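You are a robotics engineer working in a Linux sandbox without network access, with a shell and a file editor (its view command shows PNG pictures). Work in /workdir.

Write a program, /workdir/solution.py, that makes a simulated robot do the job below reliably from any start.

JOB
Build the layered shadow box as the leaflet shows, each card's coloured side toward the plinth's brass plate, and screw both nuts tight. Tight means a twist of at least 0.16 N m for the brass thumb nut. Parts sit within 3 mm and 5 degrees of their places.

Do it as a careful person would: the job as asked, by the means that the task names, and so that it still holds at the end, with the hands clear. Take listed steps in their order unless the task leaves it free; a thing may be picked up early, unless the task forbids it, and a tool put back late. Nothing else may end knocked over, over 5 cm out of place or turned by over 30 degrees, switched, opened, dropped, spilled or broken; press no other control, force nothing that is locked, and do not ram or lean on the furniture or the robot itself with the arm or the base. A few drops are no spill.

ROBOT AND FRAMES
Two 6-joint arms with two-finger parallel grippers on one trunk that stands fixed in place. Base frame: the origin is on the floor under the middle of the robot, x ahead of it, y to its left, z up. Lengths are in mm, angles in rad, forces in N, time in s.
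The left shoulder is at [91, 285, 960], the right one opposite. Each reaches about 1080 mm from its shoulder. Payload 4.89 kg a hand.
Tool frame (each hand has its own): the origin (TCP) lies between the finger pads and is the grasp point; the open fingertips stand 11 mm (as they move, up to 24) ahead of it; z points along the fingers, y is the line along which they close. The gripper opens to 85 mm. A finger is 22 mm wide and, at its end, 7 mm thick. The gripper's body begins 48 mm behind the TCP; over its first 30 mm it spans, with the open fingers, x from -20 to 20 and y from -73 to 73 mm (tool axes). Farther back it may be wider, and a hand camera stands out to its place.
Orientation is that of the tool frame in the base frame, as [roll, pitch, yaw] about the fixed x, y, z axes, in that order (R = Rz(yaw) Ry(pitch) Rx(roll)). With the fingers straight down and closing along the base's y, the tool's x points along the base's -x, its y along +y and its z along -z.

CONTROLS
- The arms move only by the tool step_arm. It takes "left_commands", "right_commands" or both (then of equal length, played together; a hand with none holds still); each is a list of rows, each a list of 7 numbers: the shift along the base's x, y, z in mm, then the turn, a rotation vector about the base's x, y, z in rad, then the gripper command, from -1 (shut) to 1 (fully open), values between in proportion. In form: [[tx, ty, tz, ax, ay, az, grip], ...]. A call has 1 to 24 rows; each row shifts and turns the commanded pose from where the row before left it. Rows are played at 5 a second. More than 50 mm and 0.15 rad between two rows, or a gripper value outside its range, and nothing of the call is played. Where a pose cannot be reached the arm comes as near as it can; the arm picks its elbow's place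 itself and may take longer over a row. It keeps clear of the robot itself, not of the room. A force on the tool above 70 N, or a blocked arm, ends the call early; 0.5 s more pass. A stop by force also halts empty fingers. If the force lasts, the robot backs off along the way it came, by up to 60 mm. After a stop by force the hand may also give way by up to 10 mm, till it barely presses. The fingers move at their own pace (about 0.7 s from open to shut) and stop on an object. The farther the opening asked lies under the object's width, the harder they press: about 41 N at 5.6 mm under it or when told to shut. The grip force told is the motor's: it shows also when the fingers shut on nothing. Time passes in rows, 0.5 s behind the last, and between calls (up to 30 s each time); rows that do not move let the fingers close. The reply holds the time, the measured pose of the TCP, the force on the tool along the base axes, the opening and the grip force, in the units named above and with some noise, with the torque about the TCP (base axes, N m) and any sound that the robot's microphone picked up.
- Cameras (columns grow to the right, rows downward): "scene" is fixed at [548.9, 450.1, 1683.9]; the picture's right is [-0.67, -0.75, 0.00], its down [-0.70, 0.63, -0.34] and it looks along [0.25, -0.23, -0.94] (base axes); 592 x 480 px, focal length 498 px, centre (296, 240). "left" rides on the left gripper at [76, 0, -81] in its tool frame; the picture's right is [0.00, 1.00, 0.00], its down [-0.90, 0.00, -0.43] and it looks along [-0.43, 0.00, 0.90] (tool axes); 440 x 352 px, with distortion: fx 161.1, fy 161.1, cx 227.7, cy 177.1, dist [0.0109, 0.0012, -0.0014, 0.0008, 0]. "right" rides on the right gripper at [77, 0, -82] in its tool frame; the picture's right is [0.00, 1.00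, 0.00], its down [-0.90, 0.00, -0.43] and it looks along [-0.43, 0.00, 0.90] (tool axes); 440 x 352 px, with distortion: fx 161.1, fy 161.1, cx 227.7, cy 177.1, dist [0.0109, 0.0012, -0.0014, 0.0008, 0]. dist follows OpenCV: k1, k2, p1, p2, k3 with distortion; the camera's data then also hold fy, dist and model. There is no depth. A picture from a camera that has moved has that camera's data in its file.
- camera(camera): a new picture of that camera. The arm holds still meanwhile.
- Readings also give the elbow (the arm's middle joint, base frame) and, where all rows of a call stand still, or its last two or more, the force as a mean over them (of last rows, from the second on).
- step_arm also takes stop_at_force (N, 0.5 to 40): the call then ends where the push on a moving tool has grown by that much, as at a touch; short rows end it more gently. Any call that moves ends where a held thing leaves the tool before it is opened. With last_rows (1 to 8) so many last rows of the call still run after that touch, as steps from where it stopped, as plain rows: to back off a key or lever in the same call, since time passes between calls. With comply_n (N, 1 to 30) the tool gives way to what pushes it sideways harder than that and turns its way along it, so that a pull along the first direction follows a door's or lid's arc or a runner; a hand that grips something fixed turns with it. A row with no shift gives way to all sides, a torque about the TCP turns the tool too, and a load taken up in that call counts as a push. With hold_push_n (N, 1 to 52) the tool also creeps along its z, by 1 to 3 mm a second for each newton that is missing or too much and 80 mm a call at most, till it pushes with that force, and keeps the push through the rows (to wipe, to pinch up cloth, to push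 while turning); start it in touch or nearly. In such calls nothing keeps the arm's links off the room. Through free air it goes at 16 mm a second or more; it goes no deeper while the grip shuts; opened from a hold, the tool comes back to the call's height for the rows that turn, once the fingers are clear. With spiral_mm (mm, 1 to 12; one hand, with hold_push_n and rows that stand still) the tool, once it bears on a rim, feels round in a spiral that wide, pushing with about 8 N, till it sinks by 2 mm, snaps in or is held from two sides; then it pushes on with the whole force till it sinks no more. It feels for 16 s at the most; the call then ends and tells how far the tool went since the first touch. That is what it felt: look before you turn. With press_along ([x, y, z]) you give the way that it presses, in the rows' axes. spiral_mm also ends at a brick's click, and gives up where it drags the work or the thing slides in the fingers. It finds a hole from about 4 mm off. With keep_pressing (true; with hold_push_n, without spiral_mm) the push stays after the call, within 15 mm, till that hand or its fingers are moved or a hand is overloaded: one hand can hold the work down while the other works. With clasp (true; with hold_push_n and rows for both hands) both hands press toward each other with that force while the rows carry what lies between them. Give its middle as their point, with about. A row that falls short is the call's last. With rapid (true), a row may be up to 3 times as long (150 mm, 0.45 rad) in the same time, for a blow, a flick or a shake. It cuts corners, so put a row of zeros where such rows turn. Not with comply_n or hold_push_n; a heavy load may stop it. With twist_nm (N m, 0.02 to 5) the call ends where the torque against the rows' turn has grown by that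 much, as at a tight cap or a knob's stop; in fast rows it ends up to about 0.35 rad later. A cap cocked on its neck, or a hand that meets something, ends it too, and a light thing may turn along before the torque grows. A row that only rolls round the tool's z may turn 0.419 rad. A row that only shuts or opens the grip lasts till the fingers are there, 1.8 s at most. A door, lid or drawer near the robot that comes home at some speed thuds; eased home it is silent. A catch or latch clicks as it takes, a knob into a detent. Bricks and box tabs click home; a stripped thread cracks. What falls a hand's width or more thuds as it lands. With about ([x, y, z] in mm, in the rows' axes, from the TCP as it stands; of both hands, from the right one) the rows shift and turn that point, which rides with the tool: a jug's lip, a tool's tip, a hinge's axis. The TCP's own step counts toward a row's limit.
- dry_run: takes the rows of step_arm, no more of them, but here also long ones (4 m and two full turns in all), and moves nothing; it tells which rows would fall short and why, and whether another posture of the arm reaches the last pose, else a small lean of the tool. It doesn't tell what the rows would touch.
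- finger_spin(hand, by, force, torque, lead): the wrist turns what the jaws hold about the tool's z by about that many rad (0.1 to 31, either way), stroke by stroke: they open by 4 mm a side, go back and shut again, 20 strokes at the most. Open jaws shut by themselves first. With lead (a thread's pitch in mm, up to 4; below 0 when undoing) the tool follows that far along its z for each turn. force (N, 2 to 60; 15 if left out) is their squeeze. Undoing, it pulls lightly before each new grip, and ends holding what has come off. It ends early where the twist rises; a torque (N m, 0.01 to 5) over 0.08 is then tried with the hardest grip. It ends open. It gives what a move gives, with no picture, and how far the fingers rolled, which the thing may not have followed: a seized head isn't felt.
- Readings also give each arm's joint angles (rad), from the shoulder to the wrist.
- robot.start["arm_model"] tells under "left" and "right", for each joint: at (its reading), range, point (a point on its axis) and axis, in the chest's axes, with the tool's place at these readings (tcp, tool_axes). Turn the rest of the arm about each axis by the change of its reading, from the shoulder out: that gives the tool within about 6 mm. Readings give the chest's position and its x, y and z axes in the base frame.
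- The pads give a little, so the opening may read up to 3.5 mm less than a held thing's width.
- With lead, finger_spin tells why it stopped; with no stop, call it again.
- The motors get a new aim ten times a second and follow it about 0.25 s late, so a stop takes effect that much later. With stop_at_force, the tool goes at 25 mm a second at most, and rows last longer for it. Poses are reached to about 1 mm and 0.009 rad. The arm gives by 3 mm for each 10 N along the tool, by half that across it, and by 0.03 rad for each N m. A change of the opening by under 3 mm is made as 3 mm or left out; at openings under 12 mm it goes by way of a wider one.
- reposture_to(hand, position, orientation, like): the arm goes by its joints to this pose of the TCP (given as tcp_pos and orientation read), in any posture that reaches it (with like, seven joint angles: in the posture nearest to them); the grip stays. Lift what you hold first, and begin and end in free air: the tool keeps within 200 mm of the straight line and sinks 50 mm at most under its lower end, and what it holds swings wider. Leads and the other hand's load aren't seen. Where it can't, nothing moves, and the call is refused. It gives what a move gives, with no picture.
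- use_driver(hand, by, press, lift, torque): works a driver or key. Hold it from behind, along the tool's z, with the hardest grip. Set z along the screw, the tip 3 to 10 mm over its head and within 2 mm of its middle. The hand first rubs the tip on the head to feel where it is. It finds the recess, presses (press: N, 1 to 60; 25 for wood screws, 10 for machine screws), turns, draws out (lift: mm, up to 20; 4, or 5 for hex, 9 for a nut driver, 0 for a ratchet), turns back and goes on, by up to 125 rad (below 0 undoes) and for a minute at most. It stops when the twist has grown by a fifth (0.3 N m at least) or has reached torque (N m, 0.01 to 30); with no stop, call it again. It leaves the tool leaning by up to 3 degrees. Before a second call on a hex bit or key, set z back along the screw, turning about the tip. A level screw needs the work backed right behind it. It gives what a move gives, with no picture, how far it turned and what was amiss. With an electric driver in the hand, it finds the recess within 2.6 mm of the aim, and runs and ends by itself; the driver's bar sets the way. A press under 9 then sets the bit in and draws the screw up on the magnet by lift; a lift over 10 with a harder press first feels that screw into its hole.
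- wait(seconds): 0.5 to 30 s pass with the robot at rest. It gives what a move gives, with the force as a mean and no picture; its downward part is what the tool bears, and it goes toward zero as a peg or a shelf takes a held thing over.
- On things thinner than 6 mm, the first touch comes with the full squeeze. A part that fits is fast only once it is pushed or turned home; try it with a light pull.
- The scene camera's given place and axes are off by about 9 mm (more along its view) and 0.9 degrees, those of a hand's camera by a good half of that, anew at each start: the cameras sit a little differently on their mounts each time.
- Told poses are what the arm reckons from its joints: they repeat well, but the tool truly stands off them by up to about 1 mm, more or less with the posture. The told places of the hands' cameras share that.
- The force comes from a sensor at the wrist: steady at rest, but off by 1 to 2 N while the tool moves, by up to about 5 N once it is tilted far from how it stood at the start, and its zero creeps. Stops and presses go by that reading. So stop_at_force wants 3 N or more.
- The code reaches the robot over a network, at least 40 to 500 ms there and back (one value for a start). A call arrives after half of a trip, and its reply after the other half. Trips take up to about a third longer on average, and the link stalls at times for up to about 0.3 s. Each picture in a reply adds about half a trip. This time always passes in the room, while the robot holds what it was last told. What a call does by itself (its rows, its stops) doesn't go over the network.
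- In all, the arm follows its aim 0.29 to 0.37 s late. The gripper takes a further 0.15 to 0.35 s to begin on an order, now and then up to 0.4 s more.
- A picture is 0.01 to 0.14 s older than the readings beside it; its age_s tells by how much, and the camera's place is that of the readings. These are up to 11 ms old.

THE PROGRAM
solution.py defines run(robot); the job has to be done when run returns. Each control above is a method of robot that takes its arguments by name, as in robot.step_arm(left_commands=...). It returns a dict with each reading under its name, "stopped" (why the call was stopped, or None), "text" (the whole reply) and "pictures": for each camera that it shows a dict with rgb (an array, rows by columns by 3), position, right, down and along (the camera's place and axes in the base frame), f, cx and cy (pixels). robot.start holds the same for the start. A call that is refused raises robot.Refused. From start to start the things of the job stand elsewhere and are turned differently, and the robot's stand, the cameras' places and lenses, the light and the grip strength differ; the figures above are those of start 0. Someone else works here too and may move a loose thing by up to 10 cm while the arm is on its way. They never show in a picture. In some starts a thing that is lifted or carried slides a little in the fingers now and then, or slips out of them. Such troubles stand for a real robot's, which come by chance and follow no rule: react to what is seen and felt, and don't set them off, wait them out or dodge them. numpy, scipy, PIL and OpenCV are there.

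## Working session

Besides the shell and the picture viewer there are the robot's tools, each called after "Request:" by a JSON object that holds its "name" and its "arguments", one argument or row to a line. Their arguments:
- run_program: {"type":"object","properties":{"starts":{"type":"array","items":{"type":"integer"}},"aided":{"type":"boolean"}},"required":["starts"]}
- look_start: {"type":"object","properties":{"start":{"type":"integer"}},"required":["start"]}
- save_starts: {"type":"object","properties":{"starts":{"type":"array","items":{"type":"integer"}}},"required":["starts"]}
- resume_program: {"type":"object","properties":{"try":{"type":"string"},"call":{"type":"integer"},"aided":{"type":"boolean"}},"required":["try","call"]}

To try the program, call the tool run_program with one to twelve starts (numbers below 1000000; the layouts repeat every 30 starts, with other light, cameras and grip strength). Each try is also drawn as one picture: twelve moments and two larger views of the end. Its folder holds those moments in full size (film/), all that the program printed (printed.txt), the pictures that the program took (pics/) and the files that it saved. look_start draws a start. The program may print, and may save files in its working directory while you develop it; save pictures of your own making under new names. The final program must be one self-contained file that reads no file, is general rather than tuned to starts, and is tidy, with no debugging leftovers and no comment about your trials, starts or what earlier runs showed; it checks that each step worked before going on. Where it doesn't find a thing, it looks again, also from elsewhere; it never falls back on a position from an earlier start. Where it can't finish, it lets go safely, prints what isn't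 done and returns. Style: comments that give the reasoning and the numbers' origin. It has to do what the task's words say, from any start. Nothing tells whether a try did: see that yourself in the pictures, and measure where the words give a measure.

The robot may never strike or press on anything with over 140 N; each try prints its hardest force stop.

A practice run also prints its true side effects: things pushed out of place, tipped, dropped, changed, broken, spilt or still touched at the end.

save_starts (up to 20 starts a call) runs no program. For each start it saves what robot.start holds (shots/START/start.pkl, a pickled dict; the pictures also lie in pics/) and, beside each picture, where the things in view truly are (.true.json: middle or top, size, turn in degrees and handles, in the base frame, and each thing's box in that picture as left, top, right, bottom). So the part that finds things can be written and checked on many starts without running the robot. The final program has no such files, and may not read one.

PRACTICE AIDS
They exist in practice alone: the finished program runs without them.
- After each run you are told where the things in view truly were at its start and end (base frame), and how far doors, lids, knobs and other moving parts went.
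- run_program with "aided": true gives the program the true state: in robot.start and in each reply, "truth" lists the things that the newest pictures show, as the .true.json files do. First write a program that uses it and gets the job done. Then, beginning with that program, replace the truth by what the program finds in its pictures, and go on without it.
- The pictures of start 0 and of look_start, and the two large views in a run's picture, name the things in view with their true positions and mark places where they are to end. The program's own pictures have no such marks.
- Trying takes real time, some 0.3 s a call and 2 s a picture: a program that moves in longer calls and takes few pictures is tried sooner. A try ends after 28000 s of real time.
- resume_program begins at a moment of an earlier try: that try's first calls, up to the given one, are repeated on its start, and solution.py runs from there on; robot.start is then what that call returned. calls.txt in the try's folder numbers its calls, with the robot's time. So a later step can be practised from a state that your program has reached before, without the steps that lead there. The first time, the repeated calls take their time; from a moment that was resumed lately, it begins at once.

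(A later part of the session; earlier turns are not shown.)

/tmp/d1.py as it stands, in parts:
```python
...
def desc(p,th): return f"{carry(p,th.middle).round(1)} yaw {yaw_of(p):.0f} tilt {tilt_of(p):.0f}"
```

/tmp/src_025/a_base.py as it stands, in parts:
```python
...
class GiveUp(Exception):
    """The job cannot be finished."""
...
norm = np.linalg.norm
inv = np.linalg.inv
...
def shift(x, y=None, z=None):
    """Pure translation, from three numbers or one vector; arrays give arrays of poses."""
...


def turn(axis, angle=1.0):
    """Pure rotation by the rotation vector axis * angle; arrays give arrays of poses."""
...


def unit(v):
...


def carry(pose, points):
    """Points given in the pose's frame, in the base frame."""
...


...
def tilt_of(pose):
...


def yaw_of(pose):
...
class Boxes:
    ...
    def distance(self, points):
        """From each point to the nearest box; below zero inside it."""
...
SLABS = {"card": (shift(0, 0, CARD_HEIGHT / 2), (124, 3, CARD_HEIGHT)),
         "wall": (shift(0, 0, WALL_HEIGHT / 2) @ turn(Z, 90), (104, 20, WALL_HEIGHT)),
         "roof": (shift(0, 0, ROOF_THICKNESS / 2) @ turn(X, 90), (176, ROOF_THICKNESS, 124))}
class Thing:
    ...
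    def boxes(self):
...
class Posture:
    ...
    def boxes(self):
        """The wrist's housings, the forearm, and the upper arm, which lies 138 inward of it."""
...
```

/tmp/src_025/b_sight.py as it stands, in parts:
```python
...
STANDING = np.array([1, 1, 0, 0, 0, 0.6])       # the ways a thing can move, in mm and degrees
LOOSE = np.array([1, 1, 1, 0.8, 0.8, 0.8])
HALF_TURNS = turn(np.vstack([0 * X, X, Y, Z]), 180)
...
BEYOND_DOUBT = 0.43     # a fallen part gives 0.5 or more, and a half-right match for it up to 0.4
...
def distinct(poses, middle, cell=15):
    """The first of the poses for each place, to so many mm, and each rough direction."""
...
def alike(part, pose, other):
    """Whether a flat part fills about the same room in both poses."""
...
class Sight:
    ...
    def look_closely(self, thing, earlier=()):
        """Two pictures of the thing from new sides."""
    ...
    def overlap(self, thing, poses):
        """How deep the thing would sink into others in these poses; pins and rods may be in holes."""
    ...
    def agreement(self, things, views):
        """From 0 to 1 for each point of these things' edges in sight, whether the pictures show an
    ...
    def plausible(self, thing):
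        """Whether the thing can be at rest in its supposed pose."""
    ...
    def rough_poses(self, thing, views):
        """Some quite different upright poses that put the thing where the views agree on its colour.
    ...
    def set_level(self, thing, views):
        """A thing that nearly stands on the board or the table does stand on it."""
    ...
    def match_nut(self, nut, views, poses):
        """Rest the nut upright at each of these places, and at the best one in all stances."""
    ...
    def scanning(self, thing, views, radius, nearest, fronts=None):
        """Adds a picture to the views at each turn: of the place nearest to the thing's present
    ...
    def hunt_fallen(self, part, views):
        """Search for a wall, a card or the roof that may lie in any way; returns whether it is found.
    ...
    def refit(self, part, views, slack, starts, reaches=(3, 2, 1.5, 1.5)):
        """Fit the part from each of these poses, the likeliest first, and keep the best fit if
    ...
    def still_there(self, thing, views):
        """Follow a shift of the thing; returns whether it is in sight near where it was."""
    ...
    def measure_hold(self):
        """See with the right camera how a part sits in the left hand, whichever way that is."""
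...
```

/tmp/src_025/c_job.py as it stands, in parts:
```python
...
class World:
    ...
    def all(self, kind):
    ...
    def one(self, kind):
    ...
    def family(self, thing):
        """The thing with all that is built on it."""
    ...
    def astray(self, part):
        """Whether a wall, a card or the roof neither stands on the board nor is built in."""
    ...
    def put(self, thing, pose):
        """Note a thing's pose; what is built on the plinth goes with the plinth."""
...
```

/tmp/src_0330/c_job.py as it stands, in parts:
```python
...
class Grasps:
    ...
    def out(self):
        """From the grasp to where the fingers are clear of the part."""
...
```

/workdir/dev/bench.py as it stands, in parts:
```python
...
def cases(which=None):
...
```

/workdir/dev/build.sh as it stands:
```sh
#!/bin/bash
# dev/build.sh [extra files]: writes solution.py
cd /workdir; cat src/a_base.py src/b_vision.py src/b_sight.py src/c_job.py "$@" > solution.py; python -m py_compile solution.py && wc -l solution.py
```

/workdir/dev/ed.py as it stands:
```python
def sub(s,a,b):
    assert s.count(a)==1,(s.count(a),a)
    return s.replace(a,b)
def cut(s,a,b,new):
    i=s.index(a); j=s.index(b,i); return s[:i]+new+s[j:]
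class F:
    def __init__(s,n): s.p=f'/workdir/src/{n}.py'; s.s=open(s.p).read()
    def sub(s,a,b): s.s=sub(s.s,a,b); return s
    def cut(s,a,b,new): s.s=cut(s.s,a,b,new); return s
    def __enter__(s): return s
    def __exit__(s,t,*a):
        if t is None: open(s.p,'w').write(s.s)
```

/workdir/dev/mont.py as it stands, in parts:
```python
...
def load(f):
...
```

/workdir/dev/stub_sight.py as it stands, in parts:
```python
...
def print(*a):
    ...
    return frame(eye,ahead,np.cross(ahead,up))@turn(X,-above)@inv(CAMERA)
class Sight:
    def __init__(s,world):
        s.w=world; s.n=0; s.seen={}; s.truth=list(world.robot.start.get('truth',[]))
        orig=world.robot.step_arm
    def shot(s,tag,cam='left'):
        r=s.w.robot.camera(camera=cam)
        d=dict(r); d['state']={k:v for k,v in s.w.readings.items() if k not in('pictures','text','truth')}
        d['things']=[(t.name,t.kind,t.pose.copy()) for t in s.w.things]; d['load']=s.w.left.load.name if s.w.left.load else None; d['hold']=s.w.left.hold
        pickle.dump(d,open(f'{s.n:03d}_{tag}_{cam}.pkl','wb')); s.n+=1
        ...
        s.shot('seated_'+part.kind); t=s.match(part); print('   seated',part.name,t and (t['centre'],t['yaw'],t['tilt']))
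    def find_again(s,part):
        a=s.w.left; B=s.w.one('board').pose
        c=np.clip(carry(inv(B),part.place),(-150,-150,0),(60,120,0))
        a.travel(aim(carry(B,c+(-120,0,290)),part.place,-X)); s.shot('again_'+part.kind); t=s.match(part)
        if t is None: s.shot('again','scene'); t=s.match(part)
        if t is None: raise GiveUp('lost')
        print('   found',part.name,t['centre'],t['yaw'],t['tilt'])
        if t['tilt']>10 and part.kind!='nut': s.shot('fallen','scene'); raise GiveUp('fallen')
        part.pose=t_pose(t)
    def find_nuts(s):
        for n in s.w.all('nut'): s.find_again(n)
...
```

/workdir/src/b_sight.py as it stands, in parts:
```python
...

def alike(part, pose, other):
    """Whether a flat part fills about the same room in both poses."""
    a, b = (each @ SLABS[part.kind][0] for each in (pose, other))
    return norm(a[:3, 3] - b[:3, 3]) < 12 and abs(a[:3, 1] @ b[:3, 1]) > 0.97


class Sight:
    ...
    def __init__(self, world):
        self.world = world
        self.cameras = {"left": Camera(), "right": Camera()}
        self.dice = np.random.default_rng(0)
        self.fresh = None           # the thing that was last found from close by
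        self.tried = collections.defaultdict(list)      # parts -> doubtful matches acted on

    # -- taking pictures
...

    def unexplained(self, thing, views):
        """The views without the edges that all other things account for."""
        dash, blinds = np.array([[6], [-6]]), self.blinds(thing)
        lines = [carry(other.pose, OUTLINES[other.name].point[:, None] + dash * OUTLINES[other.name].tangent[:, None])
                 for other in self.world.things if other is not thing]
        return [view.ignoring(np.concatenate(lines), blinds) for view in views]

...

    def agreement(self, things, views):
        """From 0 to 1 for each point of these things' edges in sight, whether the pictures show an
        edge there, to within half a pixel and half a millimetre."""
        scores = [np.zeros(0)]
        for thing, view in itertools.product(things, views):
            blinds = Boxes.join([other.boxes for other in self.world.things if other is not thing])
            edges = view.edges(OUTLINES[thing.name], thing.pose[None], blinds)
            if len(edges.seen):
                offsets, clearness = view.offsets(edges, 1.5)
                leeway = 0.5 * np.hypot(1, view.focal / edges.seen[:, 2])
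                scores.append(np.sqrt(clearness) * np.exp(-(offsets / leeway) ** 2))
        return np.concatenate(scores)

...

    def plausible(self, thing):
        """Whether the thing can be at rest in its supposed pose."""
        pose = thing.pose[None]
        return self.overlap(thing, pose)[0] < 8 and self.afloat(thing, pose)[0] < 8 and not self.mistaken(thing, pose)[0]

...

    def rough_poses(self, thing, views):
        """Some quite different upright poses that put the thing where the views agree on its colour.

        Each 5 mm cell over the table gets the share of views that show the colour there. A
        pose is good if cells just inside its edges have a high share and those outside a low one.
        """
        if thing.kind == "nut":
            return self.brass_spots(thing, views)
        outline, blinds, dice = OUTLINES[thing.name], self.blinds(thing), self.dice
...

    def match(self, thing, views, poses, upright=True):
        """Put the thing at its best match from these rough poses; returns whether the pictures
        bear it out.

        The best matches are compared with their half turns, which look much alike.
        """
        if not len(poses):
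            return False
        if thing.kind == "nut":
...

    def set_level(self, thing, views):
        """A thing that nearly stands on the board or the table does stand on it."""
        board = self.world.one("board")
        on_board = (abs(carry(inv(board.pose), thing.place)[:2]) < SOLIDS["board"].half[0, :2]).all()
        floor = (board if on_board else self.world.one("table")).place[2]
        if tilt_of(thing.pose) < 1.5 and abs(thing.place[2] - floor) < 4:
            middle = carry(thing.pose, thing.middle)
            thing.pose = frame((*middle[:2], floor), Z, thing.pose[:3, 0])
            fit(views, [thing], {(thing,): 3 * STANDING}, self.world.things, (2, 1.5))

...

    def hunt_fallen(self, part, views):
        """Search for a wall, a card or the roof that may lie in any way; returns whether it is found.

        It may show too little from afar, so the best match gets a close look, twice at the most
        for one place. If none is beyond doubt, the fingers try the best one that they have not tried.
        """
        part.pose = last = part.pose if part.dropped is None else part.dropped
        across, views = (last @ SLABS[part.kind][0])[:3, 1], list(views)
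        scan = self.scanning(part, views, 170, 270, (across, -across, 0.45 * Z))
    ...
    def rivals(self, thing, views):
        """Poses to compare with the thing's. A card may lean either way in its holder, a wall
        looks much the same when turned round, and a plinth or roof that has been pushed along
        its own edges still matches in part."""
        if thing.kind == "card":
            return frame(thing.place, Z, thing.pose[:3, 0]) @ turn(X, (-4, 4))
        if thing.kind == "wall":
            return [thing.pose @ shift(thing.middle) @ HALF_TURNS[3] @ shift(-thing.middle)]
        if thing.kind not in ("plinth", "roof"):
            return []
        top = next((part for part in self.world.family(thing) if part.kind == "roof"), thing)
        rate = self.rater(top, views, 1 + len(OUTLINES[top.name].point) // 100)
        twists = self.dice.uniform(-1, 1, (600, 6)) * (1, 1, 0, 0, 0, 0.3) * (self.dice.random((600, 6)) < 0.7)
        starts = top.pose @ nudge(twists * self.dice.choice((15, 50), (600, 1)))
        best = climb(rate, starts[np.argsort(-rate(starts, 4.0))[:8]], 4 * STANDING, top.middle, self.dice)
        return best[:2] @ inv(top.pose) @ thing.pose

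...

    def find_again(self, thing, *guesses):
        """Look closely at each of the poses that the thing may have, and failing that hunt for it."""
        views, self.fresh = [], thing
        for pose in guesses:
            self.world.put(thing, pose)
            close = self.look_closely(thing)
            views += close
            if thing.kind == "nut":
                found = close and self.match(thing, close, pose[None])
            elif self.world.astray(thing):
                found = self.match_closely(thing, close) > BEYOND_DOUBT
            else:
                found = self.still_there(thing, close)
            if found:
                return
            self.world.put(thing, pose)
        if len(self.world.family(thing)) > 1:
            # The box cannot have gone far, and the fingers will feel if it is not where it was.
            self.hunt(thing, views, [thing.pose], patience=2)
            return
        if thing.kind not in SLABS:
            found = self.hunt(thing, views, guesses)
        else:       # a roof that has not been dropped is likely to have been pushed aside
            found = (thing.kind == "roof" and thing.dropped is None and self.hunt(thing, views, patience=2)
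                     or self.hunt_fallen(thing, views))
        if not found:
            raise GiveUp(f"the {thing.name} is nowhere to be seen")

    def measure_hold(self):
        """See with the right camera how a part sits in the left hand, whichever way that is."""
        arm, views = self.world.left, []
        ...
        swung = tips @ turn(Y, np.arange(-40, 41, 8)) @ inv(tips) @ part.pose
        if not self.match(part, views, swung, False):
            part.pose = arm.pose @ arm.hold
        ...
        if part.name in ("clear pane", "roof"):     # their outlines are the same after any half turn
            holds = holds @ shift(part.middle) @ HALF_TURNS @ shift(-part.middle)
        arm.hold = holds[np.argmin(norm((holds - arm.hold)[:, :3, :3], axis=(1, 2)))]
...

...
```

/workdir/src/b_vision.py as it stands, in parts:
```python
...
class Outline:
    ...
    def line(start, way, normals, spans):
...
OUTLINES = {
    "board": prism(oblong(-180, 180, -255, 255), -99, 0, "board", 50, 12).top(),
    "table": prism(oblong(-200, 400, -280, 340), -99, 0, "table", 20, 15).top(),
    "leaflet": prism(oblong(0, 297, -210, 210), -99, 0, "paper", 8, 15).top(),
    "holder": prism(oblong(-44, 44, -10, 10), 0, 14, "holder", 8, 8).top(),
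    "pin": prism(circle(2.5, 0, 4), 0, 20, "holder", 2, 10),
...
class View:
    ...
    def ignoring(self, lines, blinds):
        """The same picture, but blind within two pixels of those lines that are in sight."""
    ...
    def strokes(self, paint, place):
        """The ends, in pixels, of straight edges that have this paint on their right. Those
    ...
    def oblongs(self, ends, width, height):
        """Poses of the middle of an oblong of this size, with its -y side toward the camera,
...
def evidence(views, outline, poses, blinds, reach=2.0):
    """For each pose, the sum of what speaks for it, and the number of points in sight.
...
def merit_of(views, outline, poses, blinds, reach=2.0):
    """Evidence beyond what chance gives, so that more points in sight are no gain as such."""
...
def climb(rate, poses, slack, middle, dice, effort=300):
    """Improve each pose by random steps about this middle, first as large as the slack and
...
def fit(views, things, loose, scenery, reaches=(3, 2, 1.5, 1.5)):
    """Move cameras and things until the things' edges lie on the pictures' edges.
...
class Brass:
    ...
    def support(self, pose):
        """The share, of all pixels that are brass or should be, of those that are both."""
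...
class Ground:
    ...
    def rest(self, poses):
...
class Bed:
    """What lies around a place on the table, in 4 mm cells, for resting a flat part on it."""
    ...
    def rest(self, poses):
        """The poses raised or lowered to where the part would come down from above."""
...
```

```bash
cd /workdir; cat > /tmp/edit5.py <<'EOF'
exec(open('/workdir/dev/ed.py').read())
with F('b_sight') as f:
    f.cut('    def unexplained(', '    def agreement(', '')
    f.cut('    def plausible(', '    def rough_poses(', '''    def rater(self, thing, views, thinning=1):
        """A function that rates poses of the thing."""
        outline, blinds = OUTLINES[thing.name][::thinning], self.blinds(thing)
        return lambda poses, reach: merit_of(views, outline, poses, blinds, reach)

''')
    f.cut('    def match(self', '    def set_level(', '''    def match(self, thing, views, poses):
        """Put the thing, which stands upright or is in the hand, at its best match from these rough
        poses; returns whether the pictures bear it out.

        The best matches are compared with their half turns, which look much alike.
        """
        if not len(poses):
            return False
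        if thing.kind == "nut":
            return self.match_nut(thing, views, poses)
        held = thing is self.world.left.load
        slack, turns = 8 * (LOOSE if held else STANDING), half_turns(thing)[::1 if held else 3]
        rate = self.rater(thing, views, 1 + len(OUTLINES[thing.name].point) // 100)
        best = climb(rate, poses, slack, thing.middle, self.dice)[:2, None]
        poses = climb(self.rater(thing, views), (best @ turns).reshape(-1, 4, 4), slack / 3, thing.middle, self.dice)
        if thing.kind == "plinth":      # its outline does not tell front from back
            poses = poses @ HALF_TURNS[3 * (poses[:, :3, 0] @ thing.pose[:3, 0] < 0)]
        self.world.put(thing, poses[0])
        if not self.refit(thing, views, slack / 3, poses):
            return False
        if held:
            self.turn_right_way(thing, views)
        return held or self.overlap(thing, thing.pose[None])[0] < 8 and not self.on_leaflet(thing, thing.pose[None])[0]

    def on_leaflet(self, thing, poses):
        """Whether the leaflet's drawings, which have edges everywhere, could pass for the thing."""
        return self.world.one("leaflet").boxes.distance((poses @ shift(thing.middle))[:, :3, 3]) < 35

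    def turn_right_way(self, part, views):
        """With a card's rim in the same place, its window or its sun decides. The roof's outline
        does not tell its top from its underside."""
        poses = part.pose @ half_turns(part)
        if part.kind == "card":
            part.pose = poses[np.argmax(self.rater(part, views)(poses, 2.0) + poses[:, 2, 2])]
        elif part.kind == "roof" and part.pose[2, 2] < 0:
            part.pose = poses[1]

''')
    f.cut('def alike(', 'class Sight:', '''def half_turns(thing):
    """No turn, and half turns about the thing's middle and its x, y and z axes."""
    return shift(thing.middle) @ HALF_TURNS @ shift(-thing.middle)


''')
    f.cut('    def hunt_fallen(', '    def find_nuts(', '')
    f.sub('''        self.tried = collections.defaultdict(list)      # parts -> doubtful matches acted on
''','')
    f.sub('if not self.match(part, views, swung, False):','if not self.match(part, views, swung):')
    f.sub('holds = holds @ shift(part.middle) @ HALF_TURNS @ shift(-part.middle)','holds = holds @ half_turns(part)')
    f.sub('return [thing.pose @ shift(thing.middle) @ HALF_TURNS[3] @ shift(-thing.middle)]','return [thing.pose @ half_turns(thing)[3]]')
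    f.cut('    def find_again(', '    def measure_hold(', '''    def find_again(self, thing, *guesses):
        """Look closely at each of the poses that the thing may have, and failing that hunt for it."""
        views, self.fresh = [], thing
        for pose in guesses:
            self.world.put(thing, pose)
            close = self.look_closely(thing)
            views += close
            if thing.kind == "nut":
                found = close and self.match(thing, close, pose[None])
            else:
                found = not self.world.astray(thing) and self.still_there(thing, close)
            if found:
                return
            self.world.put(thing, pose)
        if len(self.world.family(thing)) > 1:
            # The box cannot have gone far, and the fingers will feel if it is not where it was.
            self.hunt(thing, views, [thing.pose], patience=2)
            return
        if thing.kind not in SLABS:
            found = self.hunt(thing, views, guesses)
        else:       # a roof that has not been dropped is likely to have been pushed aside
            found = (thing.kind == "roof" and thing.dropped is None and self.hunt(thing, views, patience=2)
                     or Fallen(self, thing).hunt(views))
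        if not found:
            raise GiveUp(f"the {thing.name} is nowhere to be seen")

''')
    f.s+='''

class Fallen:
    """The search for a wall, a card or the roof that may lie in any way."""

    def __init__(self, sight, part):
        self.sight, self.world, self.part = sight, sight.world, part
        self.slab, self.size = SLABS[part.kind]
        self.lost = part.pose if part.dropped is None else part.dropped
        self.bed = self.blinds = self.toppled = None

    def take_stock(self, views):
        """Follow the cards that the part may have pushed aside, and see where it can rest."""
        world, place = self.world, carry(self.lost, self.part.middle)
        self.part.pose = shift(-1000 * Z) @ self.lost       # where it hides nothing
        for card in world.all("card"):
            if card is not self.part and card not in world.built and norm(card.place - place) < 220:
                self.sight.still_there(card, views)
        self.blinds = self.sight.blinds(self.part)
        self.bed = Bed(self.part.kind, np.array([*place[:2], world.one("board").place[2]]), self.blinds)
        self.toppled = np.concatenate([self.toppled_poses(10000) for _ in range(30)])

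    def unexplained(self, views):
        """The views without the edges that all other things account for."""
        dash = np.array([[6], [-6]])
        lines = [carry(other.pose, OUTLINES[other.name].point[:, None] + dash * OUTLINES[other.name].tangent[:, None])
                 for other in self.world.things if other is not self.part]
        return [view.ignoring(np.concatenate(lines), self.blinds) for view in views]

    def odds(self, poses, play=8.0):
        """From 0 to 1, how well the part can rest in these poses. It is seldom out of balance, but
        may be wedged in a slot. It has to touch something, and ends up within 200 mm of its fall."""
        overhang = self.bed.overhang(poses, play)
        away = norm(((poses - self.lost) @ shift(self.part.middle))[:, :2, 3], axis=1)
        return ((overhang < 90) * (away < 200) * (1 - np.clip(overhang / 60, 0, 0.25))
                * (1 - 0.15 * self.sight.on_leaflet(self.part, poses)))

    def rater(self, views, thinning):
        plain = self.sight.rater(self.part, views, thinning)

        def rate(poses, reach):
            merit = plain(poses, reach)
            return merit - abs(merit) * (2 * (1 - self.odds(poses, 2 + 2 * reach)) + 0.04 * (1 - poses[:, 2, 2]))

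        return rate

    def toppled_poses(self, count):
        """Of so many random poses, those in which the part can rest. Most are toppled straight
        over its foot, and the others are turned at will."""
        dice, lost = self.sight.dice, self.lost @ self.slab
        wide, turned, rolled, any_way, flat = dice.random((5, count)) < np.c_[[0.7, 0.5, 0.4, 0.15, 0.04]]
        ways = dice.normal(0, 15 + 35 * wide, (3, count)).T + dice.normal(0, 30, (count, 1)) * lost[:3, 1]
        yaw = yaw_of(lost) + dice.normal(0, 3 + 15 * turned + 100 * any_way)
        tilt = np.where(flat, dice.choice((-90, 90), count), dice.uniform(-105, 105, count))
        roll = dice.normal(0, 12, count) * rolled + 90 * dice.integers(0, 4, count) * any_way
        poses = shift(lost[:3, 3] + ways) @ turn(Z, yaw) @ turn(X, tilt) @ turn(Y, roll) @ inv(self.slab)
        poses = self.bed.rest(poses)
        poses = poses[self.bed.overhang(poses, 6.0) < 3]
        return poses[self.sight.overlap(self.part, poses) < 8]

    def framed_poses(self, views):
        """Poses that put one of the part's two large faces on edges in these pictures."""
        outline, poses = OUTLINES[self.part.name], []
        size = np.ptp(carry(inv(self.slab), outline.point), axis=0)
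        for paint, halves in zip(outline.paint[0], (HALF_TURNS[::2], HALF_TURNS[1::2])):
            faces = np.concatenate([view.oblongs(view.strokes(paint, self.lost[:3, 3]), size[0], size[2])
                                    for view in views])
            faces = faces[norm(faces[:, :3, 3] - self.lost[:3, 3], axis=1) < 260]
            keys = np.c_[faces[:, :3, 3] / 6, 10 * faces[:, :3, 1], 5 * abs(faces[:, :3, 0])]
            faces = faces[np.unique(np.rint(keys), axis=0, return_index=True)[1]]
            poses.append((faces[:, None] @ halves).reshape(-1, 4, 4) @ inv(self.slab))
        poses = np.concatenate(poses)
        return np.concatenate([some[(self.odds(some, 15.0) > 0.7) & (self.sight.overlap(self.part, some) < 15)]
                               for some in np.array_split(poses, len(poses) // 2000 + 1)])

    def candidates(self, views):
        """Some quite different poses in which the part may lie."""
        part, thinning = self.part, 1 + len(OUTLINES[self.part.name].point) // 40
        rate, best = self.sight.rater(part, views, thinning), [self.lost[None]]
        for poses in (self.framed_poses(views[-3:]), self.toppled):
            if len(poses):
                merit = np.concatenate([rate(some, 3.5) for some in np.array_split(poses, len(poses) // 2000 + 1)])
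                best.append(distinct(poses[np.argsort(-merit)[:400]], part.middle, 8)[:50])
        poses = climb(self.rater(views, thinning), np.concatenate(best), 4 * LOOSE, part.middle, self.sight.dice)
        return distinct(poses, part.middle, 10)[:24]

    def sharpest(self, views, poses):
        """The poses fitted to the pictures, those first that most edges bear out beyond chance."""
        part, sight, fits = self.part, self.sight, []
        for part.pose in poses:
            fit(views, [part], {(part,): 3 * LOOSE}, self.world.things)
            # Seen edge-on, all of a card's outline falls on a single line.
            across = (part.pose @ self.slab)[:3, 1]
            merit = sum(np.clip(4 * abs(unit(view.pose[:3, 3] - part.place) @ across), 0.3, 1)
                        * (sight.agreement([part], [view]) - 0.18).sum() for view in views)
            fits.append((merit - 2 * abs(merit) * min(1 - self.likelihood(), 0.4), part.pose))
        return np.array([pose for _, pose in sorted(fits, key=first, reverse=True)])

    def likelihood(self):
        return self.odds(self.part.pose[None])[0] * (self.sight.overlap(self.part, self.part.pose[None])[0] < 12)

    def match(self, views, rivals):
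        """Put the part at its best match, which is sought in the newest pictures and judged by all.
        Returns the best few."""
        part, views = self.part, self.unexplained(views)
        poses = self.sharpest(views[-6:], self.candidates(views[-6:]))
        turned = (poses[:2, None] @ half_turns(part)[1:]).reshape(-1, 4, 4)
        poses = distinct(self.sharpest(views, np.array([*rivals, *poses[:4], *turned])), part.middle, 6)[:3]
        part.pose = poses[0]
        self.sight.turn_right_way(part, views)
        self.sight.set_level(part, views)
        return poses

    def hunt(self, views):
        """Returns whether the part is found. It may show little from any one side, so pictures from
        all round alternate with close ones of the best match."""
        part, sight, across = self.part, self.sight, (self.lost @ self.slab)[:3, 1]
        part.pose, views, rivals = self.lost, list(views), []
        scan = sight.scanning(part, views, 170, 270, (across, -across, 0.6 * Z))
        for attempt in range(5):
            for _ in range(2 if attempt else 4):
                next(scan)
            if not attempt:
                self.take_stock(views)
            rivals = self.match(views, rivals)
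            looked_at, close = part.pose, sight.look_closely(part, views[-4:])
            views += close
            rivals = self.match(views, rivals)
            # The longer the best match stands up to new pictures, the less support it needs.
            sure = self.likelihood() * sight.support([part], self.unexplained(close))
            if norm(carry(part.pose - looked_at, part.middle)) < 30 and sure > BEYOND_DOUBT - 0.05 * attempt:
                return True
        return False
'''
EOF
python /tmp/edit5.py; dev/build.sh
cat > dev/b6.py <<'EOF'
exec(open('/workdir/dev/b5.py').read())
for lab,S,p,V,close,T in cases(eval(sys.argv[1])):
    V=V+close; t=time.time(); m=np.array((0,0,HH[p.kind]/2)); Fa=Fallen(S,p); Fa.take_stock(V); t0=time.time()-t
    e=norm((Fa.toppled@shift(m))[:,:3,3]-T['centre'],axis=1); P=Fa.match(V,[]); U=Fa.unexplained(V); best=p.pose; s=f'{S.support([p],U):.2f} close {S.support([p],U[-2:]):.2f} odds {Fa.likelihood():.2f}'
    er=norm(carry(best,m)-T['centre']); riv=[q for q in P if norm(carry(q-best,m))>15][:1]
    if riv: p.pose=riv[0]; s+=f' riv {S.support([p],U):.2f}'
    print(lab,'BAD' if er>5 else '',f'err {er:.0f} tilt {tilt_of(best):.0f}/{T["tilt"]:.0f} n {len(e)//1000}k/{(e<8).sum()} sup',s,f'{t0:.0f}+{time.time()-t-t0:.0f}s',flush=True)
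EOF
export OMP_NUM_THREADS=1 OPENBLAS_NUM_THREADS=1; python dev/b6.py "[30,32,34,12,24,19,36,38]" > /tmp/o0 2>&1 & python dev/b6.py "[31,33,35,28,27,22,44,45]" > /tmp/o1 2>&1; wait; cat /tmp/o0 /tmp/o1 | sort -n | cut -c1-140
```

```text
2689 solution.py
12 210 pink c BAD err 127 tilt 39/40 n 70k/522 sup 0.29 close 0.29 odds 1.00 riv 0.38 11+6s
19 246 purple BAD err 60 tilt 140/5 n 42k/77 sup 0.35 close 0.35 odds 1.00 riv 0.41 11+6s
22 249 blue c  err 3 tilt 150/31 n 46k/77 sup 0.37 close 0.37 odds 1.00 riv 0.28 11+7s
24 283 purple BAD err 101 tilt 109/28 n 39k/148 sup 0.34 close 0.34 odds 1.00 riv 0.34 11+7s
27 283 purple BAD err 151 tilt 115/28 n 38k/152 sup 0.23 close 0.29 odds 0.79 riv 0.20 11+10s
28 210 pink c BAD err 199 tilt 150/41 n 70k/493 sup 0.43 close 0.44 odds 0.85 riv 0.37 11+12s
30 302 purple BAD err 131 tilt 34/35 n 46k/62 sup 0.39 close 0.42 odds 0.85 riv 0.27 13+13s
31 310 purple BAD err 162 tilt 100/27 n 61k/6 sup 0.20 close 0.22 odds 1.00 riv 0.20 11+17s
32 305 purple BAD err 104 tilt 152/90 n 35k/161 sup 0.25 close 0.25 odds 0.85 riv 0.23 10+12s
33 314 green   err 1 tilt 36/36 n 52k/38 sup 0.51 close 0.49 odds 1.00 11+13s
34 316 blue c BAD err 115 tilt 156/0 n 68k/39 sup 0.44 close 0.43 odds 0.85 riv 0.28 11+16s
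35 300 blue c  err 2 tilt 96/96 n 29k/129 sup 0.56 close 0.56 odds 1.00 11+6s
36 307 yellow BAD err 132 tilt 83/107 n 50k/9 sup 0.32 close 0.38 odds 1.00 riv 0.33 12+14s
38 307 green   err 1 tilt 89/90 n 39k/73 sup 0.62 close 0.59 odds 1.00 10+12s
44 321 clear   err 2 tilt 32/32 n 60k/98 sup 0.50 close 0.62 odds 0.75 riv 0.25 10+16s
45 321 roof  err 1 tilt 0/0 n 72k/2373 sup 0.58 close 0.59 odds 1.00 23+21s
```

```bash
cd /workdir; python - <<'EOF'
import pickle
d={**pickle.load(open('/tmp/true_0.pkl','rb')),**pickle.load(open('/tmp/true_1.pkl','rb'))}; pickle.dump(d,open('/workdir/dev/true5.pkl','wb'))
EOF
cat > /tmp/t.py <<'EOF'
exec(open('/workdir/dev/b5.py').read()); TP=pickle.load(open('/workdir/dev/true5.pkl','rb')); ims=[]
for lab,S,p,V,close,T in cases(eval(sys.argv[1])):
    V=V+close; m=np.array((0,0,HH[p.kind]/2)); Fa=Fallen(S,p); Fa.take_stock(V); U=Fa.unexplained(V); q=TP[int(lab.split()[0])]
    P=Fa.toppled; rate=S.rater(p,U[-6:],1+len(OUTLINES[p.name].point)//40); mer=np.concatenate([rate(x,3.5) for x in np.array_split(P,30)])
    near=(norm((P@shift(m))[:,:3,3]-T['centre'],axis=1)<10)&(abs(P[:,:3,1]@q[:3,1])>.98); order=np.argsort(-mer)
    Fa.match(V,[]); b=p.pose; o=[]
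    for x in (q,b):
        p.pose=x; tot,cnt=evidence(U,OUTLINES[p.name],x[None],Fa.blinds); a=S.agreement([p],U); o.append(f'{desc(x,p)} n{cnt[0]:.0f} ev {tot[0]/max(cnt[0],1):.2f} ag {a.mean():.2f}')
    print(lab,'rank',np.flatnonzero(near[order])[:1],f'{mer[near].max(initial=-99):.0f}/{mer.max():.0f}',*o,flush=True)
EOF
export OMP_NUM_THREADS=1 OPENBLAS_NUM_THREADS=1; python /tmp/t.py "[30,34,12,24,19]" > /tmp/o0 2>&1 & python /tmp/t.py "[31,28,27,36]" > /tmp/o1 2>&1; wait; cat /tmp/o0 /tmp/o1 | sort -n | sed 's/\. / /g'| cut -c1-170
```

```text
12 210 pink c rank [5952] 1/12 [855 248 893.] y-94 t42 n138 ev 0.50 ag 0.42 [950 280 814.] y-87 t39 n188 ev 0.58 ag 0.29
19 246 purple rank [301] 4/8 [927 438 797.] y-90 t4 n153 ev 0.37 ag 0.37 [952 383 797.] y90 t140 n149 ev 0.56 ag 0.35
24 283 purple rank [5] 9/11 [882 487 793.] y-89 t28 n168 ev 0.53 ag 0.31 [976 461 806.] y-178 t109 n214 ev 0.49 ag 0.34
27 283 purple rank [17] 9/13 [882 487 792.] y-90 t28 n170 ev 0.55 ag 0.33 [842 386 900.] y-117 t115 n309 ev 0.52 ag 0.23
28 210 pink c rank [4537] 2/15 [850 251 891.] y-97 t41 n173 ev 0.37 ag 0.25 [1009  315  790.] y-90 t150 n359 ev 0.65 ag 0.43
30 302 purple rank [226] 9/26 [887 436 789.] y-90 t37 n192 ev 0.54 ag 0.41 [1008  394  792.] y89 t34 n493 ev 0.64 ag 0.39
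31 310 purple rank [12365] 1/26 [879 401 804.] y-88 t26 n143 ev 0.36 ag 0.31 [973 277 848.] y95 t100 n510 ev 0.51 ag 0.20
34 316 blue c rank [944] 6/25 [922 251 800.] y-90 t1 n204 ev 0.47 ag 0.53 [1007  326  788.] y-90 t156 n408 ev 0.60 ag 0.44
36 307 yellow rank [10531] -2/14 [890 366 864.] y-86 t107 n167 ev 0.40 ag 0.42 [972 271 826.] y173 t83 n329 ev 0.61 ag 0.32
```

```bash
cd /workdir; wc -l src/*.py; ls dev; cat dev/build.sh
```

```text
   471 src/a_base.py
   768 src/b_sight.py
   541 src/b_vision.py
   909 src/c_job.py
  2689 total
b2.py
b5.py
b6.py
bench.py
bench_truth.pkl
build.sh
collect.py
drop.py
ed.py
ex1.py
ex2.py
ex3.py
ex4.py
ex5.py
ex6.py
exlib.py
fall_truth.pkl
falls.py
geo.py
lab.py
lg.sh
meas.py
mock.py
mockall.sh
mockfall.py
mockpass.py
mont.py
only_survey.py
par.sh
r1.py
reg.py
smoke.py
spy.py
stub_sight.py
true5.pkl
want.py
#!/bin/bash
# dev/build.sh [extra files]: writes solution.py
cd /workdir; cat src/a_base.py src/b_vision.py src/b_sight.py src/c_job.py "$@" > solution.py; python -m py_compile solution.py && wc -l solution.py
```

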